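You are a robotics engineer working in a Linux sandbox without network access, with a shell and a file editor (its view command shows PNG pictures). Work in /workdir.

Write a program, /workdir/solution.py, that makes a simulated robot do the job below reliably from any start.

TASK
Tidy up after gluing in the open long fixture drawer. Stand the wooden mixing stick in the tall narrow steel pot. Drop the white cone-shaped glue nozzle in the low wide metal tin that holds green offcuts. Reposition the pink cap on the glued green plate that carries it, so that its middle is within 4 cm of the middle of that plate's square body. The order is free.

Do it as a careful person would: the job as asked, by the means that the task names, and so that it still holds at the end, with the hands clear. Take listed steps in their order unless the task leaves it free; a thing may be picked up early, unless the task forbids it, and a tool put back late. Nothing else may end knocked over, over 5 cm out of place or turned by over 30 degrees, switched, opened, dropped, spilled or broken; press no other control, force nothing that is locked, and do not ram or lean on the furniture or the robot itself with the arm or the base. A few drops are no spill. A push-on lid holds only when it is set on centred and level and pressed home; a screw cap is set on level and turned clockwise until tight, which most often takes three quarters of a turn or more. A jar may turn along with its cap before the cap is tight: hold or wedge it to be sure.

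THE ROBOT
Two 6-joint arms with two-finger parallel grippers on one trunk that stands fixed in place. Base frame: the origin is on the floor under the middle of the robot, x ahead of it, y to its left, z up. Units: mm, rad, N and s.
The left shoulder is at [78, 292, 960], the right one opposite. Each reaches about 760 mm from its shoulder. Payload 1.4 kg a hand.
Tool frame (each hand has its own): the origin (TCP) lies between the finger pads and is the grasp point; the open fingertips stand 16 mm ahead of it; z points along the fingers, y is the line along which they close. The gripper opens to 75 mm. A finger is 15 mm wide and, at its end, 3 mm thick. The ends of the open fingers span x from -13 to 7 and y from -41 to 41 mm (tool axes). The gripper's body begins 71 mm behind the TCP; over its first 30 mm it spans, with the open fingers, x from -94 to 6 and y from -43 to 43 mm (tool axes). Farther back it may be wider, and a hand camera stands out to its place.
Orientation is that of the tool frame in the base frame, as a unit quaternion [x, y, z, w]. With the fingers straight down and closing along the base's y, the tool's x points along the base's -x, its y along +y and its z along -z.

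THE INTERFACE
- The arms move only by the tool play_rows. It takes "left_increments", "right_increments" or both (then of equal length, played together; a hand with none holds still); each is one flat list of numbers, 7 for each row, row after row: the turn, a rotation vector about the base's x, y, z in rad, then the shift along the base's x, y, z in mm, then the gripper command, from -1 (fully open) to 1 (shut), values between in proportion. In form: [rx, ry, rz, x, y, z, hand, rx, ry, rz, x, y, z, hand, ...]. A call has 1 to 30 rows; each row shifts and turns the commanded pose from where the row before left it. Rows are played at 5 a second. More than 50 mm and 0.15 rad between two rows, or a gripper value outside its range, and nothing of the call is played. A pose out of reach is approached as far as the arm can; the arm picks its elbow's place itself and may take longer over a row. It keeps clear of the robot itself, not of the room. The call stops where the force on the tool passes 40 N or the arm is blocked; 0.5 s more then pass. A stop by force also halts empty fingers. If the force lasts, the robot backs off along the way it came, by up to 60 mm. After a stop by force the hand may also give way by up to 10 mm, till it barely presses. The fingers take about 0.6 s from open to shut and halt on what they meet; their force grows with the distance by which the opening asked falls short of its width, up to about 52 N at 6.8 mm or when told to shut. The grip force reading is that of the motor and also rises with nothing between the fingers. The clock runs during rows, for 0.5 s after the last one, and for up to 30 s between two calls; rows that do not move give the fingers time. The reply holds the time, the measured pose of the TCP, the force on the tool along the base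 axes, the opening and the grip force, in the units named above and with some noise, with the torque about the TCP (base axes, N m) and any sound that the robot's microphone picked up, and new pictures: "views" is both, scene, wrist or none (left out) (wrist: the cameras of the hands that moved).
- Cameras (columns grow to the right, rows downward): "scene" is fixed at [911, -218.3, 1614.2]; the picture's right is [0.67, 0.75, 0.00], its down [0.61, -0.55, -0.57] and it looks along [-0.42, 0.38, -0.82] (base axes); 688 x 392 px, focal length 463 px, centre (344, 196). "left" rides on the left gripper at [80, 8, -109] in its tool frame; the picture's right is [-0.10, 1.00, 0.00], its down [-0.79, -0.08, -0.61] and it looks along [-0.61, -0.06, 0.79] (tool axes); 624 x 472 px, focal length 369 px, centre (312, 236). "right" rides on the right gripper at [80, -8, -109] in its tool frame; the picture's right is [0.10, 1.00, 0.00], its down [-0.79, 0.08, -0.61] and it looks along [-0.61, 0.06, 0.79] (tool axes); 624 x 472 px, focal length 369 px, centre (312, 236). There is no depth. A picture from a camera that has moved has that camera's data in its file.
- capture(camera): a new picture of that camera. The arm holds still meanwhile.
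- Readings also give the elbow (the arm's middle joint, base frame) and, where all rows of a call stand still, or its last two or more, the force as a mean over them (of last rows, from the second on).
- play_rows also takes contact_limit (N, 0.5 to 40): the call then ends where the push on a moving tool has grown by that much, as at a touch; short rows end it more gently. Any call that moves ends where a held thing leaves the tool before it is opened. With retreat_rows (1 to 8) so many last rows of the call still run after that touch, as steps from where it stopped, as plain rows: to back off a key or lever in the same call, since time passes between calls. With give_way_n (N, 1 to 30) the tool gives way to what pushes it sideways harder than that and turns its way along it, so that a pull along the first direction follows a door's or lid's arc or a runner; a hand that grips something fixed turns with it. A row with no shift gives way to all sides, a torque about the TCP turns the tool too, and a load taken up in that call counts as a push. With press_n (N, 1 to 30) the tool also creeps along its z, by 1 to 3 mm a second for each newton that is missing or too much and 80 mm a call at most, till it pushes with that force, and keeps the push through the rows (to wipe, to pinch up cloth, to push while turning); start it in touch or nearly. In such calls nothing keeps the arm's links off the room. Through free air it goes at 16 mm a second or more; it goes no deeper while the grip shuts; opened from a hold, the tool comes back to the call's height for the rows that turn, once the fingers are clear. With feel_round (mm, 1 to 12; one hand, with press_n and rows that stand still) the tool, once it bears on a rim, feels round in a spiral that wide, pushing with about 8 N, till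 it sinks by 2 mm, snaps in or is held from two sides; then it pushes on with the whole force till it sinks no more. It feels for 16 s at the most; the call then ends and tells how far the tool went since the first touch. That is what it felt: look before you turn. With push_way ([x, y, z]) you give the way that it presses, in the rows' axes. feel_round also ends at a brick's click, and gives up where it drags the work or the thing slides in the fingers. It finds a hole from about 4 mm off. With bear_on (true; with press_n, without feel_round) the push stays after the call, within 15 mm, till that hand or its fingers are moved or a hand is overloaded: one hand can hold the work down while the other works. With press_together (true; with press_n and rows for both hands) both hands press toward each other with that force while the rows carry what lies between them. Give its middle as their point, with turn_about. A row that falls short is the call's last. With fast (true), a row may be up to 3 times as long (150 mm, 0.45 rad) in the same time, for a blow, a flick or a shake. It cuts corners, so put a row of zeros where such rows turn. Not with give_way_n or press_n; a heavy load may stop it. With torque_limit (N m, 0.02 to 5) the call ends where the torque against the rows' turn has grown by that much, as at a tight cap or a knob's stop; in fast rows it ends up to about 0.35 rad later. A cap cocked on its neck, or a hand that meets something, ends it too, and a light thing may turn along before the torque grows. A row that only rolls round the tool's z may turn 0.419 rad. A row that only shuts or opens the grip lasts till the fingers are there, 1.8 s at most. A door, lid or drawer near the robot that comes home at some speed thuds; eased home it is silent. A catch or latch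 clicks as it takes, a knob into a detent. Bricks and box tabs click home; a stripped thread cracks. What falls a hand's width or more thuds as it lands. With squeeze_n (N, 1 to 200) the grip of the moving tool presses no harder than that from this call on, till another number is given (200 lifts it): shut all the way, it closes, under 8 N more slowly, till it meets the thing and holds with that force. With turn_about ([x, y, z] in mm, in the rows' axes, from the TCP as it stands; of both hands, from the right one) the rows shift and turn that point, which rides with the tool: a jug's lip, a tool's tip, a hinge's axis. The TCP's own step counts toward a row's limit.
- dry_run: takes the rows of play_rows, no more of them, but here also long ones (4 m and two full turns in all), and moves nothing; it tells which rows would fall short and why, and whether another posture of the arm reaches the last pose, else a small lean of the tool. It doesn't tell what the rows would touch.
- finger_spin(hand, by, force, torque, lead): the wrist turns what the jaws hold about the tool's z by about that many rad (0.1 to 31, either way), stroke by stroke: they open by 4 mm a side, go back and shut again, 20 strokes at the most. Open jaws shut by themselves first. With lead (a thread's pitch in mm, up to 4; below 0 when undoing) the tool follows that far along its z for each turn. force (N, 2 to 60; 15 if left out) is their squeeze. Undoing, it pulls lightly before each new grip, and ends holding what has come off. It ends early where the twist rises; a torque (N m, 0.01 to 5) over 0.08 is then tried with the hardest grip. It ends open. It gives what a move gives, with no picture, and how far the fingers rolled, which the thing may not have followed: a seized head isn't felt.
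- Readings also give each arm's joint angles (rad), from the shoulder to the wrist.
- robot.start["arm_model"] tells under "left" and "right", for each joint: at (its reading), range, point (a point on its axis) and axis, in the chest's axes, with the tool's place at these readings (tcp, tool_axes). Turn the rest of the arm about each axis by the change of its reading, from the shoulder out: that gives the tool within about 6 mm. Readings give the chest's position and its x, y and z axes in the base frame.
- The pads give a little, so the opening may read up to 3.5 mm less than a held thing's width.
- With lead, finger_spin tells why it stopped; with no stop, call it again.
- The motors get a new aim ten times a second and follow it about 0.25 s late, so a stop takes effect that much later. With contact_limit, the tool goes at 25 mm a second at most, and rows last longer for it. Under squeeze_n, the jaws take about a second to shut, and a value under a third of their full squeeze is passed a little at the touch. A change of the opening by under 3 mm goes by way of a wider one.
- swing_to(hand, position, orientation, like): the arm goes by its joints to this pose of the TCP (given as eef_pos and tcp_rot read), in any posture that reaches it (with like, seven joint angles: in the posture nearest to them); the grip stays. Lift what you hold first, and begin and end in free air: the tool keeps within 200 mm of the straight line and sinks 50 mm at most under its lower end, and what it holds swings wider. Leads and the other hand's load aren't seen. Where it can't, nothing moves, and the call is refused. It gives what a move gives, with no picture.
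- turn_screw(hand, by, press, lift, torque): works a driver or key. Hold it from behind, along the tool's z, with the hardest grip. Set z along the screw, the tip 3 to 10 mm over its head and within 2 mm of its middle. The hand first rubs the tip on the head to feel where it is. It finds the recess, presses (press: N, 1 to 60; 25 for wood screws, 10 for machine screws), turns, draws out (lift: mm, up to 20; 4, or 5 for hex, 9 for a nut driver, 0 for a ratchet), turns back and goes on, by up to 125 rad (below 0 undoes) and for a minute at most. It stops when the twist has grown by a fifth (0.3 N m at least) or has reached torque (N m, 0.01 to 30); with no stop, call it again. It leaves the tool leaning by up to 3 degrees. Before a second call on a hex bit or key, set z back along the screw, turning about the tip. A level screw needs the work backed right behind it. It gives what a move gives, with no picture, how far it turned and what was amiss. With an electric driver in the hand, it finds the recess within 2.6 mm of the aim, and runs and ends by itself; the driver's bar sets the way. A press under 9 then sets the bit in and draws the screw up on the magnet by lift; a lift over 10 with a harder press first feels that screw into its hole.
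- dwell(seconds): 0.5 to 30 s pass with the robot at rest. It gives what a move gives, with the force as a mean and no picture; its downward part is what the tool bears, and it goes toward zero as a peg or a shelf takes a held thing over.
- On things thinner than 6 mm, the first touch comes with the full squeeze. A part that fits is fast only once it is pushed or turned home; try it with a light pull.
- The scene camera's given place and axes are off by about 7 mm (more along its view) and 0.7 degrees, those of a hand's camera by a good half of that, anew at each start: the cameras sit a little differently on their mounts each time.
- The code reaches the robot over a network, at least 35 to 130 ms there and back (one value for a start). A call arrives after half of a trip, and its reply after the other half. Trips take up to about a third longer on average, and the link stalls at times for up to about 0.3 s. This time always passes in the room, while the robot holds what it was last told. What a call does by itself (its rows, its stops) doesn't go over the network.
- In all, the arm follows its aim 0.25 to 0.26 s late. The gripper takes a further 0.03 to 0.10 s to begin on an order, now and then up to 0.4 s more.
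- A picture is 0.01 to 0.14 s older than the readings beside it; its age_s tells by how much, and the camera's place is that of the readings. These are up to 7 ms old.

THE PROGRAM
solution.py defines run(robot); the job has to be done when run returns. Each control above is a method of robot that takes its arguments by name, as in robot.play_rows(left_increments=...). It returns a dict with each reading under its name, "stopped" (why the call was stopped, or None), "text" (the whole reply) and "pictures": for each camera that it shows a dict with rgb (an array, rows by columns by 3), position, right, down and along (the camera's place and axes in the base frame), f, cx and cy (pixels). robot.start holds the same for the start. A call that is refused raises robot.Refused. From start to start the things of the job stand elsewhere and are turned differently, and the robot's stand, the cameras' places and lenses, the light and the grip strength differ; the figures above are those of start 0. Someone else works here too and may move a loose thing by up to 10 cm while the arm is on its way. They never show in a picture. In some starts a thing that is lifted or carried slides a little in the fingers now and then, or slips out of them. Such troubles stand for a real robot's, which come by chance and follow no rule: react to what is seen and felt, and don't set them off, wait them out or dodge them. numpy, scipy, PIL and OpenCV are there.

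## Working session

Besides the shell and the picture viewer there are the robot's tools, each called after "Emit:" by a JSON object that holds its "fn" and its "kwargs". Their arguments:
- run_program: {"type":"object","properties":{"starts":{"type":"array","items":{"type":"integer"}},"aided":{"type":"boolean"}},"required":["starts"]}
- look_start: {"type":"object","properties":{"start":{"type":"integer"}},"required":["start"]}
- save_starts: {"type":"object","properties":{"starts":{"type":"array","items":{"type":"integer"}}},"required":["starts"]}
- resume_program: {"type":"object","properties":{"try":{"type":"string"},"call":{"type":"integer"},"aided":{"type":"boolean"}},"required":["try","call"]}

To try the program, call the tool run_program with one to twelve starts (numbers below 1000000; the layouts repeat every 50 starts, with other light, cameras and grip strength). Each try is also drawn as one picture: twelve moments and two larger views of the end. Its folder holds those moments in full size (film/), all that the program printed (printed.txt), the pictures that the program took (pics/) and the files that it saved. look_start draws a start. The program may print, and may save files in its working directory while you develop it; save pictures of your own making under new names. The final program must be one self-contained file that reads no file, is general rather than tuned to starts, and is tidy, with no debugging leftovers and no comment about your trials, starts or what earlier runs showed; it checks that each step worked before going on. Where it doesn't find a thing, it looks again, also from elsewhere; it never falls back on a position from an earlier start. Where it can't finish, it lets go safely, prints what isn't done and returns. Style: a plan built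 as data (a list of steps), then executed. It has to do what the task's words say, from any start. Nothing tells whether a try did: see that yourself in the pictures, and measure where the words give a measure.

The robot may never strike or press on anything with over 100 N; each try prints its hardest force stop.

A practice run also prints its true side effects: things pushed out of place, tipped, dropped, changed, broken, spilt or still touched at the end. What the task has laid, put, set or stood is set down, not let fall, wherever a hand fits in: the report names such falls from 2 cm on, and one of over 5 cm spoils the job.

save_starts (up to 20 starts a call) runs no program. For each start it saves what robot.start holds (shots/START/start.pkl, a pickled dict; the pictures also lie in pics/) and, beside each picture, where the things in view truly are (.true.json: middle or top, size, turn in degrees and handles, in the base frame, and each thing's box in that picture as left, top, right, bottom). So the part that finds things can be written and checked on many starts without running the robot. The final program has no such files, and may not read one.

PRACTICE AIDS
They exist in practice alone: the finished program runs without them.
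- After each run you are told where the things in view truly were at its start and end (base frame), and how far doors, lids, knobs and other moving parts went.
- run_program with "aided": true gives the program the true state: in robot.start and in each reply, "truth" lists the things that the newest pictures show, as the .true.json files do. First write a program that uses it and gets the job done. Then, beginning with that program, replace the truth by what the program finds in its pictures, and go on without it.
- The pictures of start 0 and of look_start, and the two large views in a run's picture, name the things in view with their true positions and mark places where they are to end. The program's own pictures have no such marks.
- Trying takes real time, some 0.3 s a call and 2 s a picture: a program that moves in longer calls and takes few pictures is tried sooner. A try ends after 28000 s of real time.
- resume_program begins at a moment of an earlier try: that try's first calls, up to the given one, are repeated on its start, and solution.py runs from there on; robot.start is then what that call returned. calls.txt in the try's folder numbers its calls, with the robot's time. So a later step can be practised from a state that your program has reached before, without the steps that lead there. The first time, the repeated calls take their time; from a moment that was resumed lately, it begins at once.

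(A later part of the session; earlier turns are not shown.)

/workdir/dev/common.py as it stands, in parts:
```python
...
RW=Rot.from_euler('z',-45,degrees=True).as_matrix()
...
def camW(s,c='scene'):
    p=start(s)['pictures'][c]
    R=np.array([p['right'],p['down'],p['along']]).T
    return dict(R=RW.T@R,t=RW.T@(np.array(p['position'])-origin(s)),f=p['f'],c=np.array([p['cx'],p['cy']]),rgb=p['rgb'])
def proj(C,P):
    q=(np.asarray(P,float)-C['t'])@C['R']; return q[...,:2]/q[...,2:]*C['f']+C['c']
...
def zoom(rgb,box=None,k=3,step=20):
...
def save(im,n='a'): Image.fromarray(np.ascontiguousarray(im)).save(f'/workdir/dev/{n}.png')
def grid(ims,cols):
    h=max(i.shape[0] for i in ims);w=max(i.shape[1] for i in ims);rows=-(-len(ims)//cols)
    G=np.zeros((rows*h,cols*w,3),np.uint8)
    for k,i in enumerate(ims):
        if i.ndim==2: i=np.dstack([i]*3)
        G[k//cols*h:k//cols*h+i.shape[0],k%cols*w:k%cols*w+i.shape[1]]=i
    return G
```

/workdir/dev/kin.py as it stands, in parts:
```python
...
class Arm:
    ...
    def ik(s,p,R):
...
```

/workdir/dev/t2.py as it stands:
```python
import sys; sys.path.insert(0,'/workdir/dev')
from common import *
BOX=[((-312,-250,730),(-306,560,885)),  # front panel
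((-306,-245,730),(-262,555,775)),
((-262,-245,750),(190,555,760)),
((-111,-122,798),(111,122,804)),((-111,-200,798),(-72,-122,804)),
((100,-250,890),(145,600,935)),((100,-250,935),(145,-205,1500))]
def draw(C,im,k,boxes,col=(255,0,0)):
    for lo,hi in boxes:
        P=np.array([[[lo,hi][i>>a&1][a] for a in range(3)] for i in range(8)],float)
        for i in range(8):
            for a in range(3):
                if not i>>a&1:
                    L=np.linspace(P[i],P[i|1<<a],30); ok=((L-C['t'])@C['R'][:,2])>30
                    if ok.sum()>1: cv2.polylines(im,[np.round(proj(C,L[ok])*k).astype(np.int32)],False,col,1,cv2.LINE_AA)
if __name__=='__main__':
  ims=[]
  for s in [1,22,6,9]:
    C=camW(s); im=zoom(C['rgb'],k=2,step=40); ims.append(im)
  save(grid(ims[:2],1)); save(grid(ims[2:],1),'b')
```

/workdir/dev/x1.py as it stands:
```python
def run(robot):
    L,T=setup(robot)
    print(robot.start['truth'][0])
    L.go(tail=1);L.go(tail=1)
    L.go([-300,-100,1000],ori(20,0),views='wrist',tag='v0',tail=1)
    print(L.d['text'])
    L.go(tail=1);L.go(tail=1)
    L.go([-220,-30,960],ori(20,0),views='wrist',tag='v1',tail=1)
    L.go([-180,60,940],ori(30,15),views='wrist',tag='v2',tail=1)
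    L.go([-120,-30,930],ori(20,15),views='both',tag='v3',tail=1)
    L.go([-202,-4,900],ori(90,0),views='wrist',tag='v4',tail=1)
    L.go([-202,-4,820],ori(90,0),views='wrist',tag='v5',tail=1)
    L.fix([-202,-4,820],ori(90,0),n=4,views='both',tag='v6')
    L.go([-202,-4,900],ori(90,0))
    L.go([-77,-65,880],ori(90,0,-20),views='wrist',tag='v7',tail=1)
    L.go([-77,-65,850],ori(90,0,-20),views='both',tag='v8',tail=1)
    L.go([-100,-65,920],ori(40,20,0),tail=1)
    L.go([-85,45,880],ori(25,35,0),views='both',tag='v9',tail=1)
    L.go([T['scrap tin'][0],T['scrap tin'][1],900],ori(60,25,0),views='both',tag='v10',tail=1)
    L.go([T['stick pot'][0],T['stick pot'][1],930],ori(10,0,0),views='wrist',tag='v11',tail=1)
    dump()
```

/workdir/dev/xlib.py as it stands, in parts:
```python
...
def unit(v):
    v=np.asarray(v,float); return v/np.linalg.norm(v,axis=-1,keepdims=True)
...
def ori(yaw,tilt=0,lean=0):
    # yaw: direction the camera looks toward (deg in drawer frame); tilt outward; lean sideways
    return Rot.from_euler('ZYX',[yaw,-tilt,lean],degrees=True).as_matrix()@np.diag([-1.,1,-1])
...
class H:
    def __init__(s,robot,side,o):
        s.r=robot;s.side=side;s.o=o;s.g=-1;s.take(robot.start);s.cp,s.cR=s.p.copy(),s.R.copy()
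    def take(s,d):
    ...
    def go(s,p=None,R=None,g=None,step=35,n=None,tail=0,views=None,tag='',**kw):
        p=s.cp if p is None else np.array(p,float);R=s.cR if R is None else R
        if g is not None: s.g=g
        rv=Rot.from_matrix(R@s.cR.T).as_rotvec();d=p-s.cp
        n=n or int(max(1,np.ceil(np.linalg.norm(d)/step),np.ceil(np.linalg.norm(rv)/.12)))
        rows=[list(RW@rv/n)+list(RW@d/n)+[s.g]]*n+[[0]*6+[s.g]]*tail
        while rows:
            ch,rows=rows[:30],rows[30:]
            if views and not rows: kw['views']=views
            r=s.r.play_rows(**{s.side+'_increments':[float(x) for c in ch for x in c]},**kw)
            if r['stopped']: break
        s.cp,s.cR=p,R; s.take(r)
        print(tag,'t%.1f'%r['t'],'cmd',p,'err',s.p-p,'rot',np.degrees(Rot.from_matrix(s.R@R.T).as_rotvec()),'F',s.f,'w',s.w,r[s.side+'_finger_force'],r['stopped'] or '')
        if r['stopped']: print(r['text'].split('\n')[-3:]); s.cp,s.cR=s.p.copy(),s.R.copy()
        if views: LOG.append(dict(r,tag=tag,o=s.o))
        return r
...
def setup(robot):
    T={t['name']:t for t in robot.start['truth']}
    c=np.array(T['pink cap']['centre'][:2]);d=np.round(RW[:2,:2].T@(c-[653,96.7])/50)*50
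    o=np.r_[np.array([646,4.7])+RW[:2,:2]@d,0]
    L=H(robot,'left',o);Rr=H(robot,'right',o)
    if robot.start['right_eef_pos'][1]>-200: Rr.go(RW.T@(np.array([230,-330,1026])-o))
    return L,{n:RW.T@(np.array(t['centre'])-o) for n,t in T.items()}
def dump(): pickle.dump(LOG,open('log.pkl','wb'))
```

Emit:
{"fn": "run_program", "kwargs": {"starts": [0], "aided": true}}

```text
start 0: the program crashed; ended at 17 s after 12 calls; force stops 0; side effects: none; picture: runs/003_start0/film.png
truly, at the start (base frame, mm): mixing stick middle [517.0, -15.0, 808.0], turned -45.0 degrees; stick pot middle [418.0, 25.0, 797.0], turned 156.0 degrees; glue nozzle middle [480.0, 125.0, 767.0], turned -45.0 degrees; scrap tin middle [623.0, 279.0, 785.0], turned -121.0 degrees; pink cap middle [653.0, 97.0, 815.0], turned -45.0 degrees; glued right-hand green plate middle [619.0, -23.0, 805.0], turned -45.0 degrees; sprue offcut middle [614.0, 264.0, 779.0], turned -121.0 degrees; sprue offcut middle [614.0, 295.0, 779.0], turned -121.0 degrees
truly, at the end (base frame, mm): mixing stick middle [517.0, -15.0, 808.0], turned -45.0 degrees; stick pot middle [418.0, 25.0, 797.0], turned 156.0 degrees; glue nozzle middle [480.0, 125.0, 767.0], turned -45.0 degrees; scrap tin middle [623.0, 279.0, 785.0], turned -121.0 degrees; pink cap middle [653.0, 97.0, 815.0], turned -45.0 degrees; glued right-hand green plate middle [619.0, -23.0, 805.0], turned -45.0 degrees; sprue offcut middle [614.0, 264.0, 779.0], turned -121.0 degrees; sprue offcut middle [614.0, 295.0, 779.0], turned -121.0 degrees; long fixture drawer middle [662.0, 209.0, 752.0], slid to 420.0 (shut 0.0, open 420.0); sprue offcut middle [641.0, 279.0, 779.0], turned -121.0 degrees; short fixture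 drawer middle [520.0, -533.0, 750.0], slid to 0.0 (shut 0.0, open 420.0)
truly, parts that move: short fixture drawer slides from 0 (shut) to 420 (open) mm: 0 at the start, 0 to 0 on the way, 0 at the end; long fixture drawer slides from 0 (shut) to 420 (open) mm: 420 at the start, 420 to 420 on the way, 420 at the end
cp_rot: [0.213, 0.977, -0.001, 0.003]
left_ft_force: [-5.4, 3.3, -2.6]
left_wrist_torque: [-0.01, -0.04, -0.02]
left_width: 74.9
left_finger_force: 0.0
left_joint angles: [0.463, 0.438, 0.0, 1.21, 1.487, 1.571, 0.033]
left_elbow: [178.9, 242.3, 1200.0]
right_eef_pos: [230.9, -332.6, 1026.4]
right_tcp_rot: [-0.001, 1.0, -0.002, -0.003]
right_ft_force: [2.0, 0.2, 0.3]
right_wrist_torque: [-0.06, -0.03, 0.0]
right_width: 75.2
right_finger_force: 0.0
right_joint angles: [-0.148, -0.188, 0.0, 1.812, 1.524, 1.574, -0.148]
right_elbow: [30.3, -294.3, 1220.0]
left joints allow a turn about the tool's z of: [2.094, -2.094]
chest position: [-0.0, -0.1, 960.0]
chest axes: [[1.0, 0.0, 0.0], [0.0, 1.0, 0.0], [0.0, 0.0, 1.0]]
 t6.8 cmd [-300. -100. 1000.] err [-1.23  0.58 -0.5 ] rot [ 0.09 -0.35  0.4 ] F [-3.96 -1.56 -2.2 ] w 74.9 0.0 
 t7.7 cmd [-300. -100. 1000.] err [-1.23  0.58 -0.5 ] rot [ 0.09 -0.35  0.4 ] F [-5.87 -1.06 -2.1 ] w 74.9 0.0 
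v1 t8.9 cmd [-220.  -30.  960.] err [-40.99 -35.55  20.1 ] rot [ 0.46 -0.93  0.04] F [-3.25 -0.42 -0.9 ] w 74.9 0.2 
v2 t10.3 cmd [-180.   60.  940.] err [-42.74 -36.38  22.3 ] rot [ 0.28 -0.16 -0.05] F [-3.82 -2.55 -0.6 ] w 74.9 0.0 
v3 t11.9 cmd [-120.  -30.  930.] err [-42.78 -36.19  21.7 ] rot [-0.2  -0.62 -0.35] F [-7.71 -2.47 -1.9 ] w 74.9 0.0 
v4 t14.9 cmd [-202.   -4.  900.] err [-41.74 -35.95  15.7 ] rot [ 0.26  0.63 -0.48] F [9.76 6.08 2.4 ] w 74.9 0.0 
v5 t16.3 cmd [-202.   -4.  820.] err [-41.53 -35.03  23.1 ] rot [ 0.76 -0.56 -0.33] F [ 0.35 -0.35  0.5 ] w 74.9 0.0 
Traceback (most recent call last):
  File "solution.py", line 58, in run
    L.fix([-202,-4,820],ori(90,0),n=4,views='both',tag='v6')
    ~~~~~^^^^^^^^^^^^^^^^^^^^^^^^^^^^^^^^^^^^^^^^^^^^^^^^^^^
  File "solution.py", line 37, in fix
    s.go(s.cp+(p-s.p),R@s.R.T@s.cR,n=1,tail=1,**(kw if i==n-1 else {}))
    ~~~~^^^^^^^^^^^^^^^^^^^^^^^^^^^^^^^^^^^^^^^^^^^^^^^^^^^^^^^^^^^^^^^
  File "solution.py", line 28, in go
    r=s.r.play_rows(**{s.side+'_increments':[float(x) for c in ch for x in c]},**kw)
Refused: row 1 steps farther than a row can; nothing moved
```

```bash
cd /workdir; ls runs/003_start0 runs/003_start0/pics; cat runs/003_start0/calls.txt | cut -c1-400; head -20 runs/003_start0/printed.txt
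```

```text
runs/003_start0:
calls.txt
film
film.png
pics
printed.txt
solution.py

runs/003_start0/pics:
000_left.json
000_left.png
000_right.json
000_right.png
000_scene.json
000_scene.png
004_left.json
004_left.png
008_left.json
008_left.png
009_left.json
009_left.png
010_left.json
010_left.png
010_scene.json
010_scene.png
011_left.json
011_left.png
012_left.json
012_left.png
1 2.2 s play_rows
2 3.2 s play_rows
3 4.2 s play_rows
4 5.8 s play_rows
5 6.8 s play_rows
6 7.7 s play_rows
7 8.9 s play_rows
8 10.3 s play_rows
9 11.9 s play_rows
10 14.9 s play_rows
11 16.3 s play_rows
 t2.2 cmd [ -57.49 -530.83 1026.  ] err [ 2.76 -1.34  0.4 ] rot [-0.57 -0.41 -0.11] F [-0.07  1.48 -0.3 ] w 75.2 0.0 
{'name': 'mixing stick', 'centre': [517.0, -15.0, 808.0], 'size': [8.0, 8.0, 150.0], 'yaw': -45.0, 'tilt': 90, 'foot_top_z': [804.0, 812.0]}
 t3.2 cmd [-394.71 -131.1  1026.1 ] err [-0.07  0.07  0.  ] rot [0. 0. 0.] F [ 0.14  0.14 -1.1 ] w 74.9 0.0 
 t4.2 cmd [-394.71 -131.1  1026.1 ] err [-0.07  0.07  0.  ] rot [0. 0. 0.] F [ 0.07  0.92 -0.5 ] w 74.9 0.2 
v0 t5.8 cmd [-300. -100. 1000.] err [-1.23  0.58 -0.5 ] rot [ 0.09 -0.35  0.4 ] F [-6.15 -1.48 -2.6 ] w 74.9 0.0 
t: 5.8
left_eef_pos: [362.7, 147.4, 999.5]
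left_tcp_rot: [0.213, 0.977, -0.001, 0.003]
left_ft_force: [-5.4, 3.3, -2.6]
left_wrist_torque: [-0.01, -0.04, -0.02]
left_width: 74.9
left_finger_force: 0.0
left_joint angles: [0.463, 0.438, 0.0, 1.21, 1.487, 1.571, 0.033]
left_elbow: [178.9, 242.3, 1200.0]
right_eef_pos: [230.9, -332.6, 1026.4]
right_tcp_rot: [-0.001, 1.0, -0.002, -0.003]
right_ft_force: [2.0, 0.2, 0.3]
right_wrist_torque: [-0.06, -0.03, 0.0]
right_width: 75.2
right_finger_force: 0.0
```

```bash
cd /workdir; python3 - <<'E'
s=open('dev/xlib.py').read()
s=s.replace("""        if r['stopped']: print(r['text'].split('\\n')[-3:]); s.cp,s.cR=s.p.copy(),s.R.copy()""","""        ex=[l for l in r['text'].split('\\n') if not l.startswith(('t:','left_','right_','chest','left joints'))]
        if ex: print('   >>',ex)
        if r['stopped']: s.cp,s.cR=s.p.copy(),s.R.copy()""")
s=s.replace("n=1,tail=1,**(kw","tail=1,**(kw")
open('dev/xlib.py','w').write(s)
E
cat dev/xlib.py dev/x1.py | grep -v "print(L.d" > solution.py
```

```text
(no output)
```

Emit:
{"fn": "run_program", "kwargs": {"starts": [0], "aided": true}}

```text
start 0: the program ran to its end; ended at 34 s after 22 calls; force stops 0; side effects: none; picture: runs/004_start0/film.png
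truly, at the start (base frame, mm): mixing stick middle [517.0, -15.0, 808.0], turned -45.0 degrees; stick pot middle [418.0, 25.0, 797.0], turned 156.0 degrees; glue nozzle middle [480.0, 125.0, 767.0], turned -45.0 degrees; scrap tin middle [623.0, 279.0, 785.0], turned -121.0 degrees; pink cap middle [653.0, 97.0, 815.0], turned -45.0 degrees; glued right-hand green plate middle [619.0, -23.0, 805.0], turned -45.0 degrees; sprue offcut middle [614.0, 264.0, 779.0], turned -121.0 degrees; sprue offcut middle [614.0, 295.0, 779.0], turned -121.0 degrees
truly, at the end (base frame, mm): mixing stick middle [517.0, -15.0, 808.0], turned -45.0 degrees; stick pot middle [418.0, 25.0, 797.0], turned 156.0 degrees; glue nozzle middle [480.0, 125.0, 767.0], turned -45.0 degrees; scrap tin middle [623.0, 279.0, 785.0], turned -121.0 degrees; pink cap middle [653.0, 97.0, 815.0], turned -45.0 degrees; glued right-hand green plate middle [619.0, -23.0, 805.0], turned -45.0 degrees; sprue offcut middle [614.0, 264.0, 779.0], turned -121.0 degrees; long fixture drawer middle [662.0, 209.0, 752.0], slid to 420.0 (shut 0.0, open 420.0); sprue offcut middle [614.0, 295.0, 779.0], turned -121.0 degrees; sprue offcut middle [641.0, 279.0, 779.0], turned -121.0 degrees; short fixture drawer middle [520.0, -533.0, 750.0], slid to 0.0 (shut 0.0, open 420.0)
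truly, parts that move: short fixture drawer slides from 0 (shut) to 420 (open) mm: 0 at the start, 0 to 0 on the way, 0 at the end; long fixture drawer slides from 0 (shut) to 420 (open) mm: 420 at the start, 420 to 420 on the way, 420 at the end

 t4.2 cmd [-394.71 -131.1  1026.1 ] err [-0.07  0.07  0.  ] rot [0. 0. 0.] F [ 0.07  0.92 -0.5 ] w 74.9 0.2 
v0 t5.8 cmd [-300. -100. 1000.] err [-0.87  0.51 -0.4 ] rot [ 0.16 -0.04  0.63] F [-9.48 -2.97 -4.5 ] w 74.9 0.0 
 t6.8 cmd [-300. -100. 1000.] err [-0.8   0.44 -0.3 ] rot [ 0.16 -0.04  0.63] F [-3.75 -1.48 -2.  ] w 74.9 0.0 
 t7.7 cmd [-300. -100. 1000.] err [-0.73  0.37 -0.3 ] rot [ 0.16 -0.04  0.63] F [-5.59 -1.06 -2.  ] w 74.9 0.0 
v1 t8.9 cmd [-220.  -30.  960.] err [-40.92 -36.47  20.  ] rot [ 0.55 -0.87  0.18] F [-6.72 -2.05 -2.8 ] w 74.9 0.2 
   >> ['left hand out of reach, approached as far as the arm can: row 3 (row 3: joint 4 at its end (1 is at the shoulder); short by 30.0 mm and 0.0 rad)']
v2 t10.3 cmd [-180.   60.  940.] err [-43.09 -35.6   22.6 ] rot [ 0.31 -0.15 -0.29] F [-1.91 -1.63 -0.1 ] w 74.9 0.0 
v3 t12.0 cmd [-120.  -30.  930.] err [-42.56 -36.4   21.6 ] rot [-0.04 -0.66 -0.33] F [-12.23  -3.61  -3.3 ] w 74.9 0.0 
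v4 t15.0 cmd [-202.   -4.  900.] err [-41.46 -35.81  15.3 ] rot [ 0.26  0.63 -0.48] F [4.24 2.55 1.  ] w 74.9 0.0 
v5 t16.4 cmd [-202.   -4.  820.] err [-41.24 -33.9   22.9 ] rot [ 0.87 -0.61 -0.18] F [ 0.21 -0.35  0.5 ] w 74.9 0.0 
 t17.7 cmd [-160.76   29.9   797.1 ] err [-40.91 -35.42  24.1 ] rot [ 0.91 -0.5  -0.05] F [-6.36 -4.24 -0.6 ] w 74.9 0.1 
 t18.7 cmd [-161.09   31.42  795.9 ] err [-41.64 -36.01  23.5 ] rot [ 0.79 -0.2   0.13] F [-4.88 -3.32  1.2 ] w 74.9 0.1 
 t19.6 cmd [-160.36   32.01  796.5 ] err [-40.81 -35.9   22.5 ] rot [ 0.78 -0.2   0.31] F [-0.    0.42  1.2 ] w 74.9 0.0 
v6 t20.6 cmd [-161.19   31.9   797.5 ] err [-41.47 -36.14  19.4 ] rot [ 0.62 -0.01  0.23] F [ 3.39  0.28 -0.1 ] w 74.9 0.1 
 t22.0 cmd [-202.   -4.  900.] err [-42.45 -32.98  14.  ] rot [-0.02  0.26  0.03] F [ 2.19  2.19 -1.1 ] w 74.9 0.0 
v7 t23.8 cmd [-77. -65. 880.] err [-45.68 -32.23  19.5 ] rot [0.38 0.51 0.18] F [-5.94 -2.12 -1.3 ] w 74.9 0.0 
v8 t24.8 cmd [-77. -65. 850.] err [-41.16 -31.66  26.2 ] rot [ 0.68 -0.52  0.32] F [0.57 0.42 2.5 ] w 74.9 0.2 
 t27.2 cmd [-100.  -65.  920.] err [-41.35 -34.63  20.2 ] rot [-0.32 -0.37  0.49] F [ 1.84 -0.14  0.7 ] w 74.9 0.1 
v9 t28.8 cmd [-85.  45. 880.] err [-41.36 -35.17  16.7 ] rot [0.28 0.25 0.8 ] F [ 2.33  1.2  -0.2 ] w 74.9 0.1 
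v10 t30.8 cmd [-210.22  177.7   900.  ] err [-41.58 -37.48  20.  ] rot [ 0.36 -0.38 -0.3 ] F [-4.81 -4.53 -1.7 ] w 74.9 0.0 
v11 t33.6 cmd [-175.57 -146.87  930.  ] err [-41.79 -37.26  18.5 ] rot [ 0.42 -0.56  0.45] F [-6.65 -1.13 -2.1 ] w 74.9 0.0
```

```bash
cd /workdir; ls runs/004_start0; cat > dev/t6.py <<'E'
import sys; sys.path.insert(0,'/workdir/dev')
from common import *
L=pickle.load(open('runs/004_start0/log.pkl','rb'))
save(grid([r['pictures']['left']['rgb'] for r in L if r['tag'] not in('v0','v1','v5')],3))
print(L[3]['truth'][0], L[3].keys())
E
python3 dev/t6.py || find . -name log.pkl
```

```text
calls.txt
film
film.png
log.pkl
pics
printed.txt
solution.py
{'name': 'mixing stick', 'centre': [517.0, -15.0, 808.0], 'size': [8.0, 8.0, 150.0], 'yaw': -45.0, 'tilt': 90, 'foot_top_z': [804.0, 812.0]} dict_keys(['stopped', 'text', 't', 'left_eef_pos', 'left_tcp_rot', 'left_ft_force', 'left_wrist_torque', 'left_width', 'left_finger_force', 'left_joint angles', 'left_elbow', 'right_eef_pos', 'right_tcp_rot', 'right_ft_force', 'right_wrist_torque', 'right_width', 'right_finger_force', 'right_joint angles', 'right_elbow', "left joints allow a turn about the tool's z of", 'chest position', 'chest axes', 'truth', 'pictures', 'tag', 'o'])
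```

View /workdir/dev/a.png

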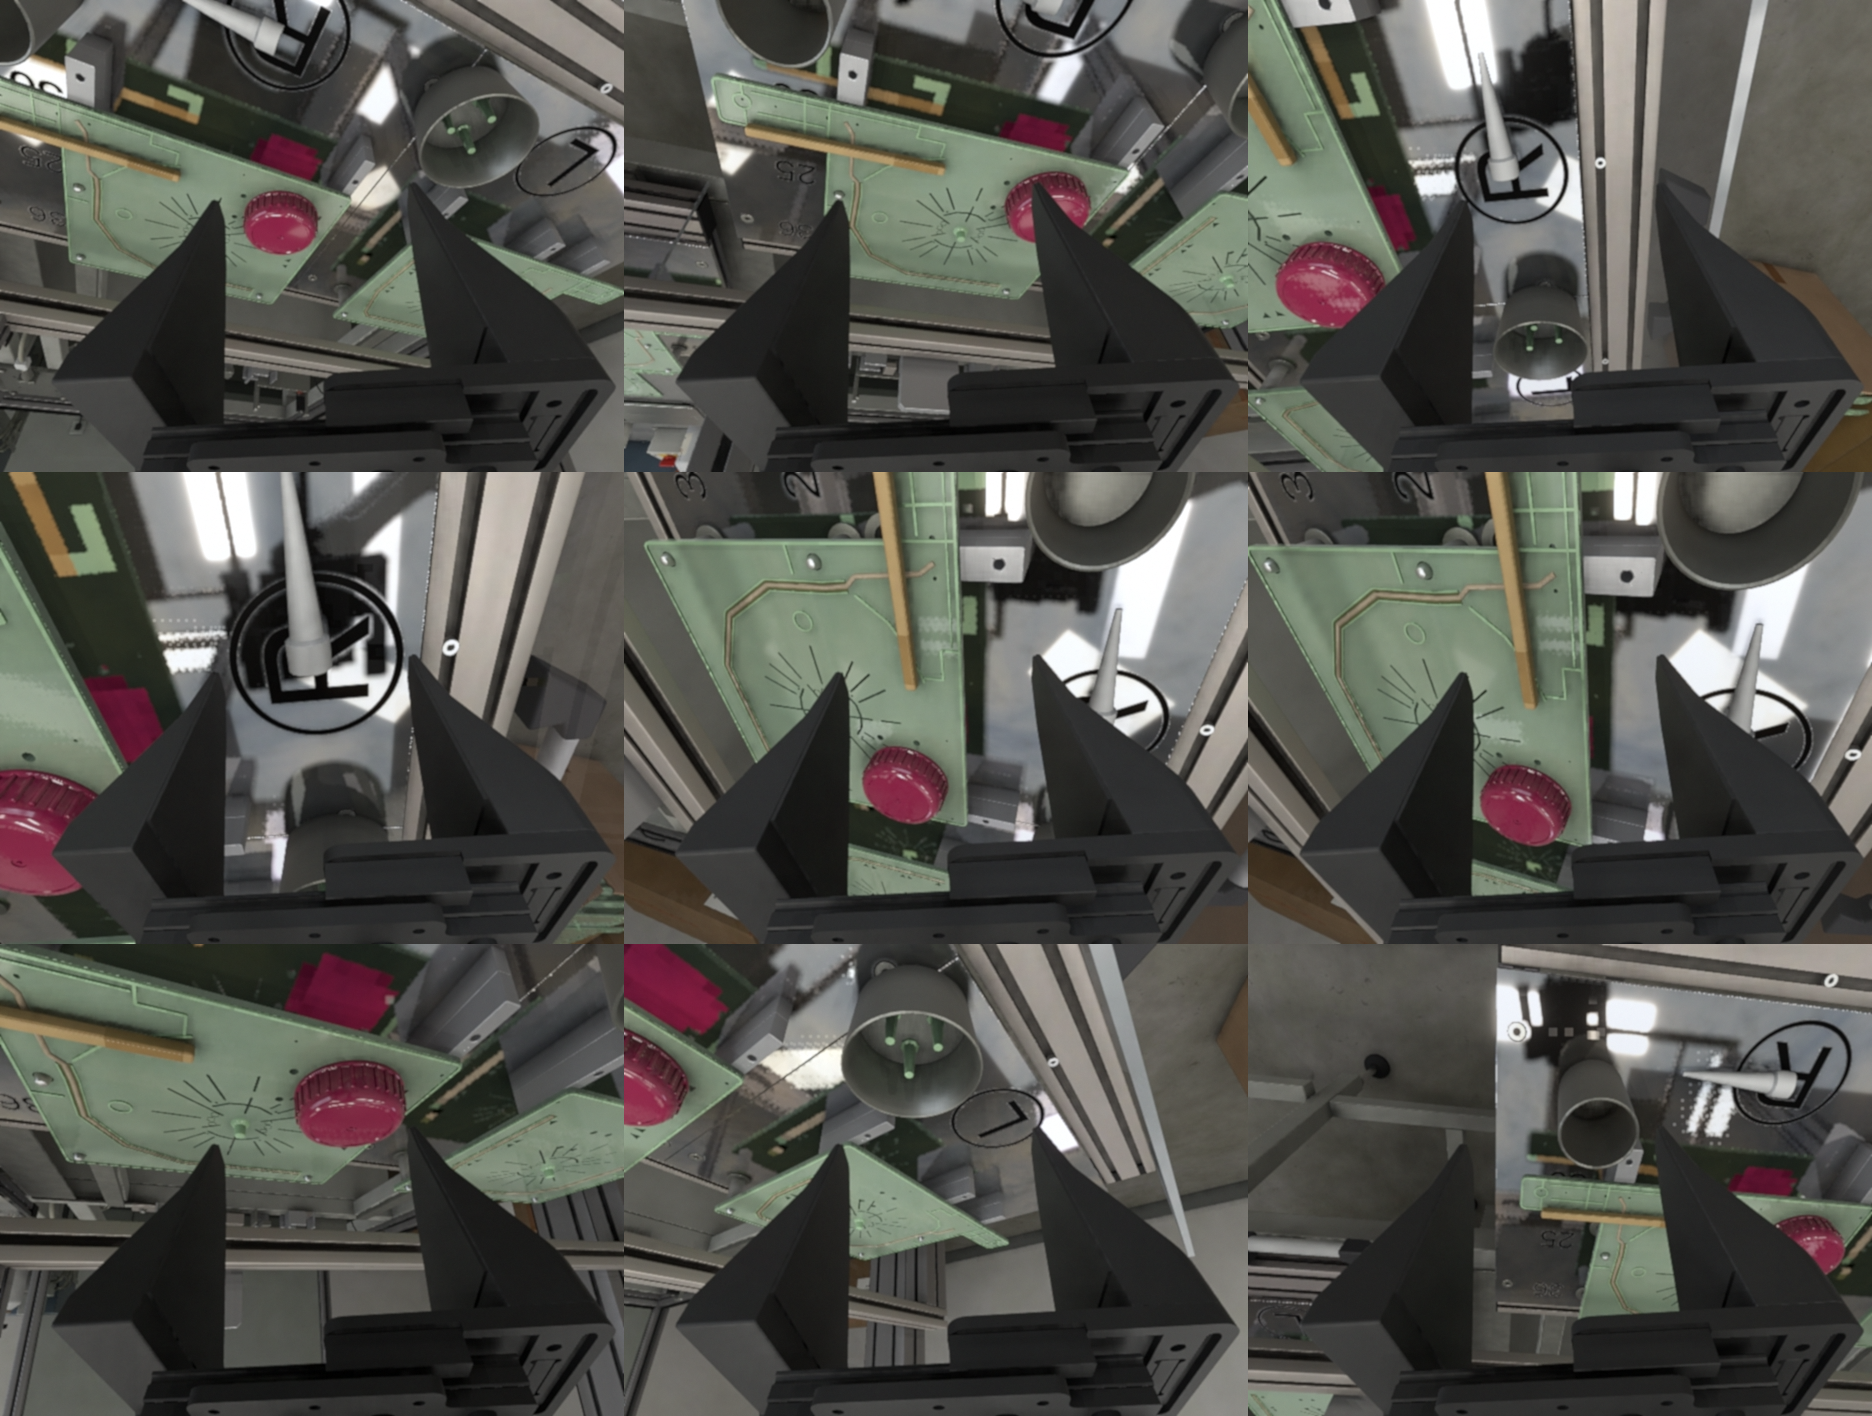

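```bash
cd /workdir; cat >> dev/common.py <<'E'
def camOf(r,c,o):
    p=r['pictures'][c]
    R=np.array([p['right'],p['down'],p['along']]).T
    return dict(R=RW.T@R,t=RW.T@(np.array(p['position'])-o),f=p['f'],c=np.array([p['cx'],p['cy']]),rgb=p['rgb'])
def toolOf(r,o): return RW.T@(np.array(r['left_eef_pos'])-o),RW.T@Rot.from_quat(r['left_tcp_rot']).as_matrix()
np.set_printoptions(precision=2,suppress=True,linewidth=200)
E
cat > dev/t7.py <<'E'
import sys; sys.path.insert(0,'/workdir/dev')
from common import *
from t2 import draw
L=pickle.load(open('runs/004_start0/log.pkl','rb'))
BOX=[((-111,-122,798),(111,122,804)),((-111,-200,798),(-72,-122,804)),((-81,-180.5,804),(-73,-30.5,812)),((-212,-75,760),(-192,10,780))]
ims=[]
for r in L:
    if r['tag'] in('v3','v4','v7','v9'):
        C=camOf(r,'left',r['o']); im=zoom(C['rgb'],(0,0,624,380),k=1,step=0); draw(C,im,1,BOX); ims.append(im)
        p,R=toolOf(r,r['o']); print(R.T@(C['t']-p),Rot.from_matrix(R.T@C['R']).as_euler('xyz',degrees=True))
save(grid(ims,2))
E
python3 dev/t7.py
```

```text
[  80.23    8.04 -108.83] [-37.82   0.01  95.68]
[  80.11    8.37 -108.58] [-37.71  -0.1   95.67]
[  80.17    8.33 -108.84] [-37.8   -0.03  95.65]
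[  80.51    8.42 -108.88] [-37.8   -0.13  95.68]
```

View /workdir/dev/a.png

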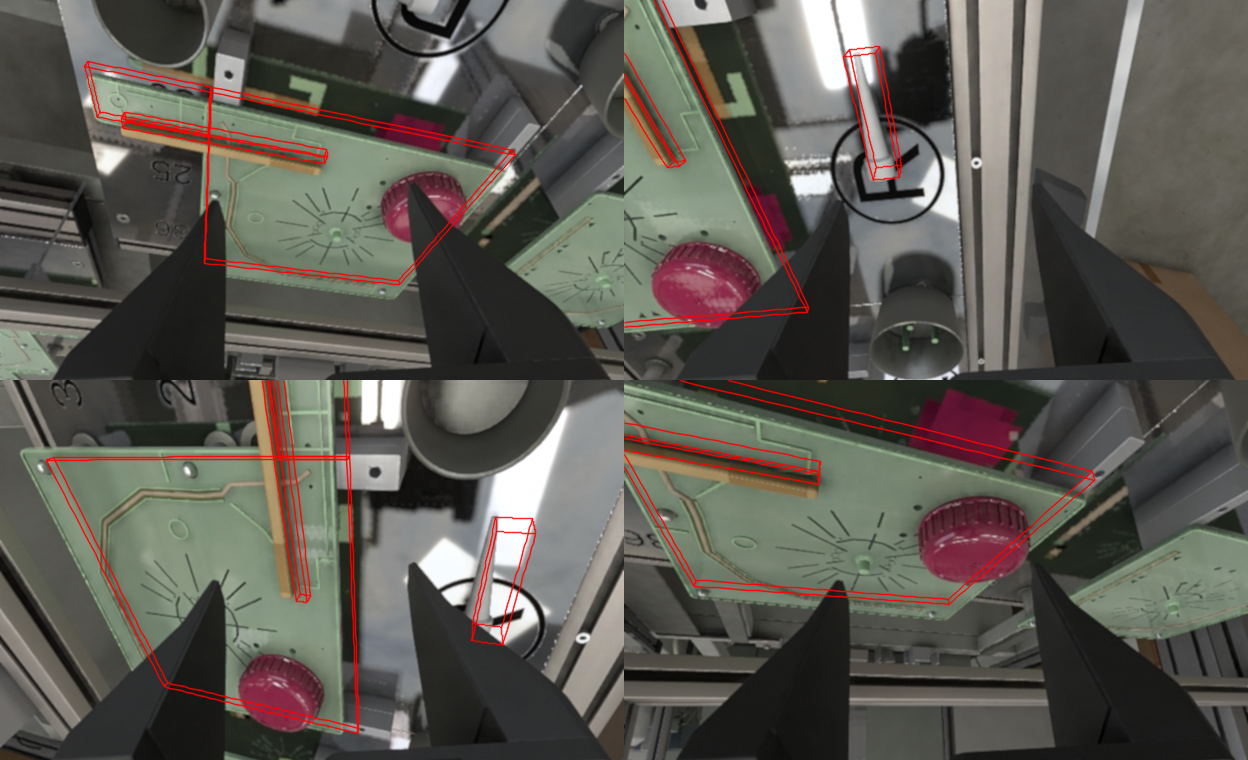

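```bash
cd /workdir; cat > dev/t8.py <<'E'
import sys; sys.path.insert(0,'/workdir/dev')
from common import *
def wb(rgb):
    f=rgb.astype(np.float32); ok=(f.max(-1)<235)&(f.min(-1)>25)
    l=np.log(f[ok]); c=np.median(l-l.mean(-1,keepdims=True),0); return f*np.exp(-c),c
for s in range(0,40,2):
  out=[]
  for c in ['scene','left']:
    C=camW(s,c); f,cast=wb(C['rgb']); 
    def col(P):
        u,v=proj(C,P).astype(int); return np.median(f[v-3:v+4,u-3:u+4].reshape(-1,3),0).round()
    g=f[...,1]-(f[...,0]+f[...,2])/2
    m=g>18; r=(f[...,0]-f[...,1]>50)&(f[...,2]>f[...,1]); 
    out+=[c,cast.round(2),np.median(f[m],0).round(),np.median(f[r],0).round(),np.median(f).round()]
  print(s,*out)
ims=[]
for s in [0,2,9,14,16,20]:
    C=camW(s); f,_=wb(C['rgb']); g=f[...,1]-np.maximum(f[...,0],f[...,2])
    ims.append(np.clip(g*6+60,0,255).astype(np.uint8))
for s in [1,6,20]:
    C=camW(s,'left'); f,_=wb(C['rgb']); g=f[...,1]-np.maximum(f[...,0],f[...,2])
    ims.append(np.clip(g*6+60,0,255).astype(np.uint8)[60:452])
save(grid(ims,3))
E
python3 dev/t8.py 2>/dev/null
```

```text
0 scene [ 0.07  0.03 -0.1 ] [125. 146. 129.] [154.  81. 107.] 92.0 left [ 0.04  0.02 -0.05] [121. 143. 127.] [109.  40.  68.] 69.0
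2 scene [ 0.08  0.01 -0.1 ] [145. 169. 155.] [152.  68.  99.] 100.0 left [ 0.02  0.01 -0.04] [143. 166. 148.] [144.  54.  87.] 83.0
4 scene [ 0.07  0.01 -0.07] [168. 193. 180.] [171.  79. 113.] 108.0 left [ 0.06  0.01 -0.08] [126. 148. 132.] [139.  46.  83.] 71.0
6 scene [ 0.05  0.01 -0.06] [137. 159. 144.] [150.  50.  87.] 91.0 left [ 0.11 -0.   -0.1 ] [131. 157. 140.] [131.  47.  81.] 75.0
8 scene [ 0.07 -0.01 -0.06] [153. 177. 162.] [167.  74. 107.] 95.0 left [ 0.02  0.01 -0.03] [147. 173. 156.] [146.  54.  94.] 77.0
10 scene [ 0.06  0.   -0.06] [159. 184. 167.] [175.  78. 114.] 110.0 left [ 0.02  0.01 -0.04] [168. 193. 179.] [133.  54.  78.] 84.0
12 scene [ 0.05 -0.01 -0.04] [100. 107.  77.] [136.  56.  87.] 77.0 left [ 0.05  0.01 -0.06] [146. 171. 154.] [147.  57.  95.] 83.0
14 scene [ 0.03 -0.   -0.03] [133. 156. 138.] [149.  65.  96.] 93.0 left [ 0.08  0.01 -0.09] [143. 167. 152.] [115.  43.  65.] 77.0
16 scene [ 0.07  0.02 -0.09] [137. 159. 143.] [155.  66.  97.] 97.0 left [ 0.11  0.02 -0.13] [125. 149. 134.] [113.  43.  68.] 66.0
18 scene [ 0.06  0.01 -0.07] [145. 169. 154.] [147.  67.  95.] 101.0 left [ 0.07  0.02 -0.09] [125. 149. 134.] [131.  47.  81.] 71.0
20 scene [ 0.16 -0.   -0.16] [115. 138. 121.] [122.  54.  76.] 73.0 left [ 0.12  0.01 -0.13] [113. 136. 119.] [98. 36. 57.] 64.0
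22 scene [ 0.05  0.01 -0.08] [137. 158. 139.] [128.  47.  74.] 86.0 left [ 0.03  0.01 -0.05] [132. 155. 135.] [131.  50.  81.] 75.0
24 scene [ 0.04  0.   -0.05] [134. 156. 138.] [146.  50.  84.] 92.0 left [ 0.07  0.   -0.08] [121. 144. 129.] [119.  41.  75.] 65.0
26 scene [ 0.04  0.02 -0.06] [144. 169. 154.] [152.  67.  97.] 87.0 left [ 0.07  0.02 -0.1 ] [157. 184. 171.] [154.  56.  97.] 81.0
28 scene [ 0.07  0.01 -0.09] [123. 144. 128.] [135.  43.  75.] 87.0 left [ 0.1   0.02 -0.11] [123. 145. 127.] [120.  43.  73.] 68.0
30 scene [ 0.09 -0.01 -0.09] [175. 199. 183.] [181.  80. 115.] 106.0 left [ 0.07  0.01 -0.08] [182. 210. 196.] [155.  66. 101.] 98.0
32 scene [ 0.03  0.02 -0.06] [161. 184. 170.] [164.  76. 107.] 97.0 left [ 0.06  0.02 -0.08] [145. 169. 152.] [126.  53.  78.] 84.0
34 scene [ 0.04  0.01 -0.05] [137. 161. 145.] [143.  68.  94.] 80.0 left [ 0.06  0.01 -0.07] [142. 168. 152.] [118.  47.  72.] 76.0
36 scene [ 0.09  0.01 -0.11] [171. 195. 180.] [169.  67. 102.] 97.0 left [ 0.07  0.02 -0.08] [162. 189. 173.] [130.  54.  78.] 87.0
38 scene [ 0.11  0.   -0.11] [148. 170. 155.] [176.  91. 123.] 106.0 left [ 0.14  0.01 -0.15] [158. 184. 171.] [127.  51.  75.] 83.0
```

View /workdir/dev/a.png

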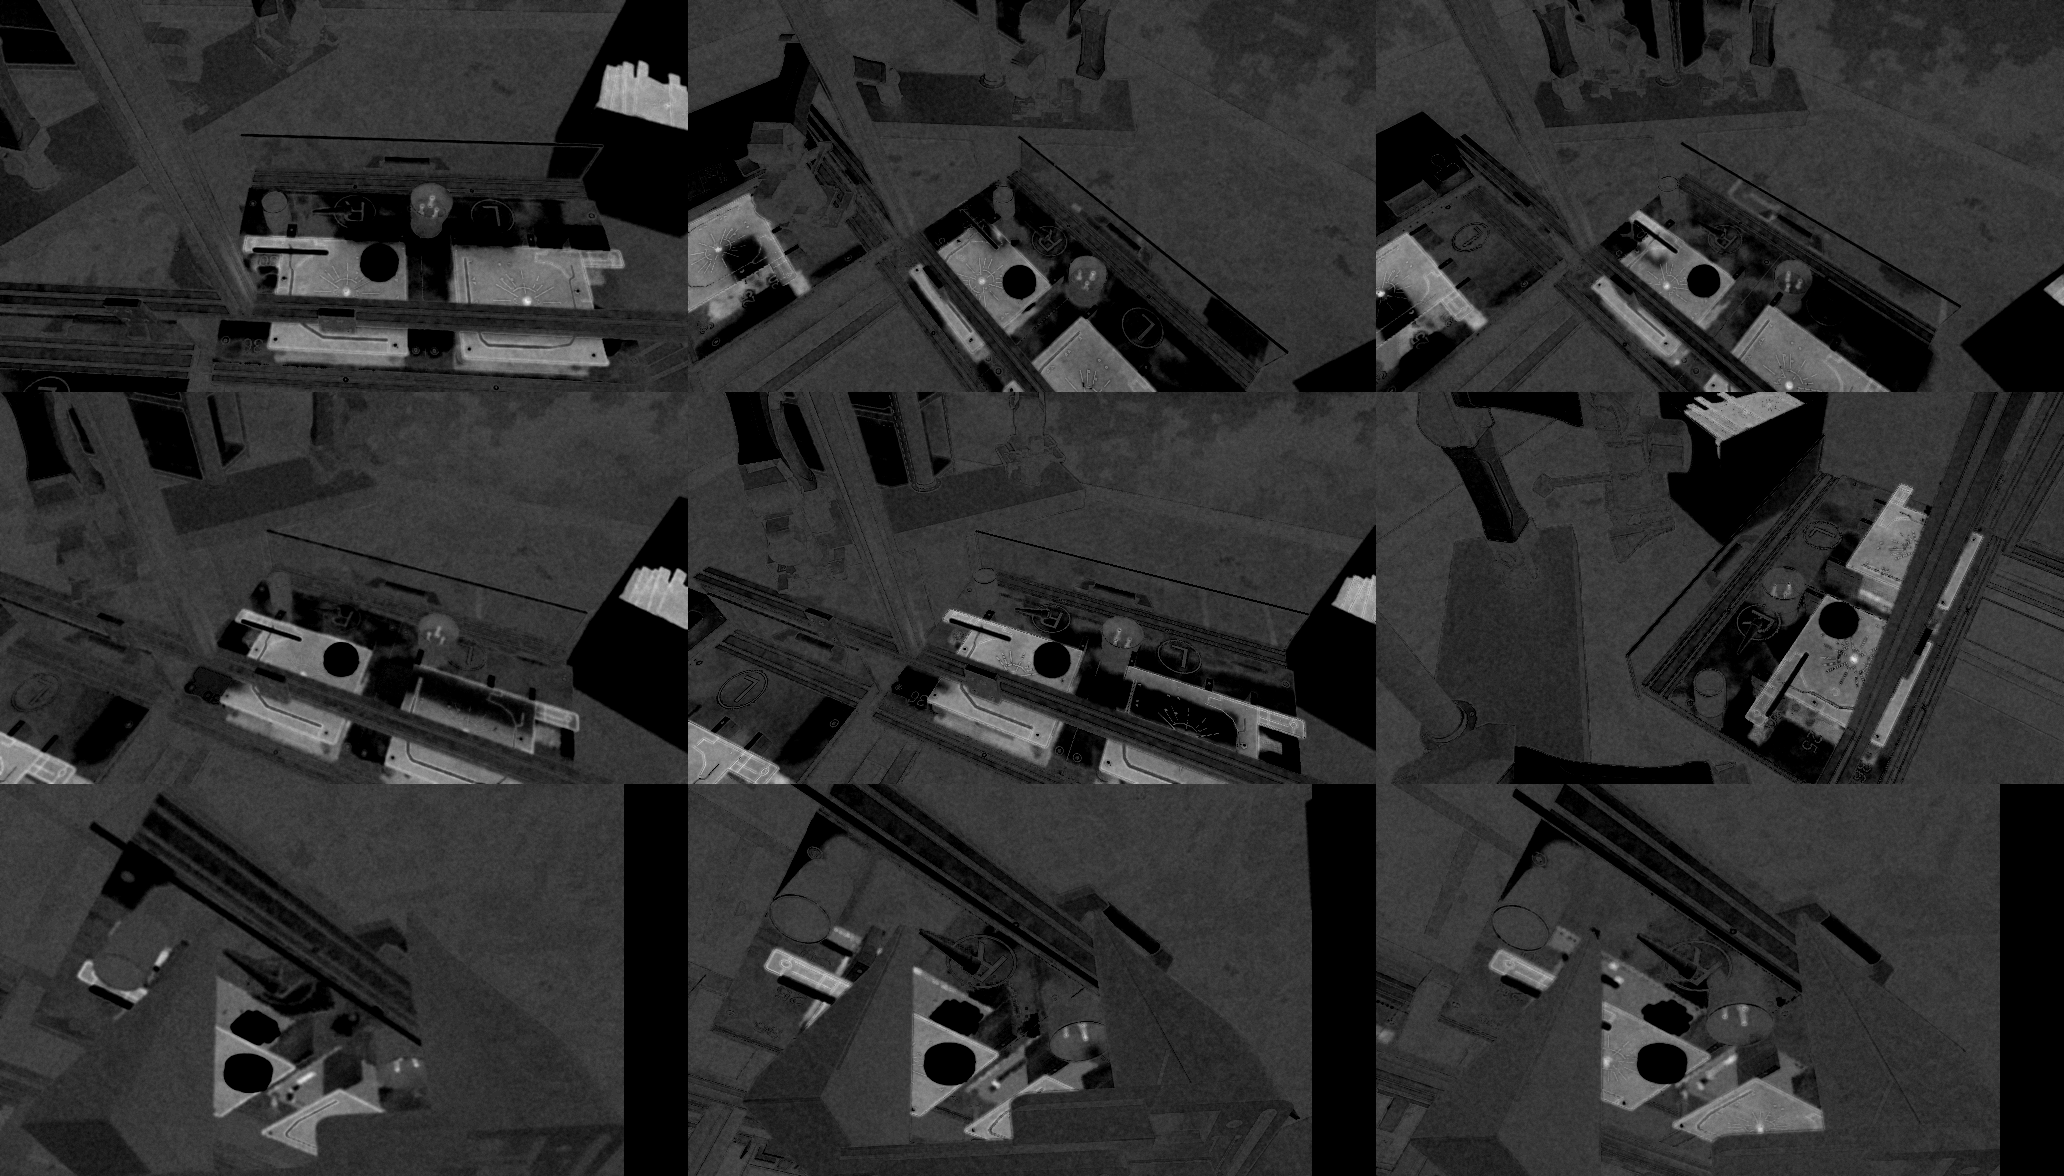

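```bash
cd /workdir; sed -n '/^class Arm/,/^if __name__/p' dev/kin.py | head -n -1 > dev/xarm.py
python3 - <<'E'
s=open('dev/xlib.py').read()
s=s.replace("        rv=Rot.from_matrix(R@s.cR.T)","""        if s.side=='left':
            q,sl=s.a.ik(RW@p+s.o,RW@R); jm=np.minimum(q-s.a.range[:,0],s.a.range[:,1]-q).min()
            if sl<3 or jm<.05: print('  !! ik',q,sl)
        rv=Rot.from_matrix(R@s.cR.T)""")
s=s.replace("s.r=robot;","s.a=Arm(robot.start);s.r=robot;")
s+='''
def show(L,*names):
    for t in L.d['truth']:
        if any(n in t['name'] for n in names): print('    T',t['name'],RW.T@(np.array(t['centre'])-L.o),t['yaw'],t['tilt'],t['foot_top_z'])
'''
open('dev/xlib.py','w').write(s)
E
cat > dev/x2.py <<'E'
def run(robot):
    L,T=setup(robot)
    cap=T['pink cap']; d=unit([-cap[0],-cap[1],0]); R=ori(40,45)
    L.go([-250,-50,950],ori(25,25))
    st=np.array([cap[0],cap[1],0])-d*12+R[:,2]*[-8,-8,0]
    # one finger behind the cap, the other lifted by a lean
    R=ori(40,45); p0=np.array([cap[0],cap[1],0])-d*58+R[:,2]*[-8,-8,0]
    L.go(p0+[0,0,880],R,g=1,tail=3,views='both',tag='c0')
    L.go(p0+[0,0,835],R,tail=1,views='wrist',tag='c1')
    for z in (828,824,820,816,812,808,804):
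        L.go(p0+[0,0,z],R,tail=2)
    L.go(p0+[0,0,823],R,tail=2,views='wrist',tag='c2')
    for k in (30,50,60,70,80,90,100):
        L.go(p0+d*k+[0,0,823],R,step=10,tail=1,views='wrist',tag='c3'); show(L,'cap','right-hand')
    L.go(L.cp-d*10+[0,0,60],views='both',tag='c4');show(L,'cap')
    # nozzle
    L.go([-150,0,920],ori(60,15),g=0)
    R=ori(90,0)
    L.go([-202,-4,850],R,tail=1);L.go([-202,-4,800],R,tail=1,views='wrist',tag='n0')
    for z in (784,780,776,772,768): L.go([-202,-4,z],R,tail=2)
    L.go([-202,-4,777],R,tail=1,views='wrist',tag='n1')
    L.go(g=1,tail=5,squeeze_n=15,views='wrist',tag='n2');show(L,'nozzle')
    L.go([-202,-4,880],R,tail=1,views='wrist',tag='n3');show(L,'nozzle')
    tin=T['scrap tin']; R=ori(65,55)
    p=np.array([tin[0],tin[1],0])-R[:,0]*[45,45,0]
    L.go(p+[0,0,890],R,tail=1,views='both',tag='n4');show(L,'nozzle','tin','offcut')
    L.go(p+[0,0,850],R,tail=1,views='wrist',tag='n5');show(L,'nozzle','tin','offcut')
    L.go(p+[0,0,830],R,tail=1,views='wrist',tag='n6');show(L,'nozzle','tin','offcut')
    L.go(g=0,tail=5,views='wrist',tag='n7');show(L,'nozzle','tin','offcut')
    L.go(p+[0,0,920],R,tail=1,views='both',tag='n8');show(L,'nozzle','tin','offcut')
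    dump()
E
cat dev/xlib.py dev/xarm.py dev/x2.py > solution.py
```

```text
(no output)
```

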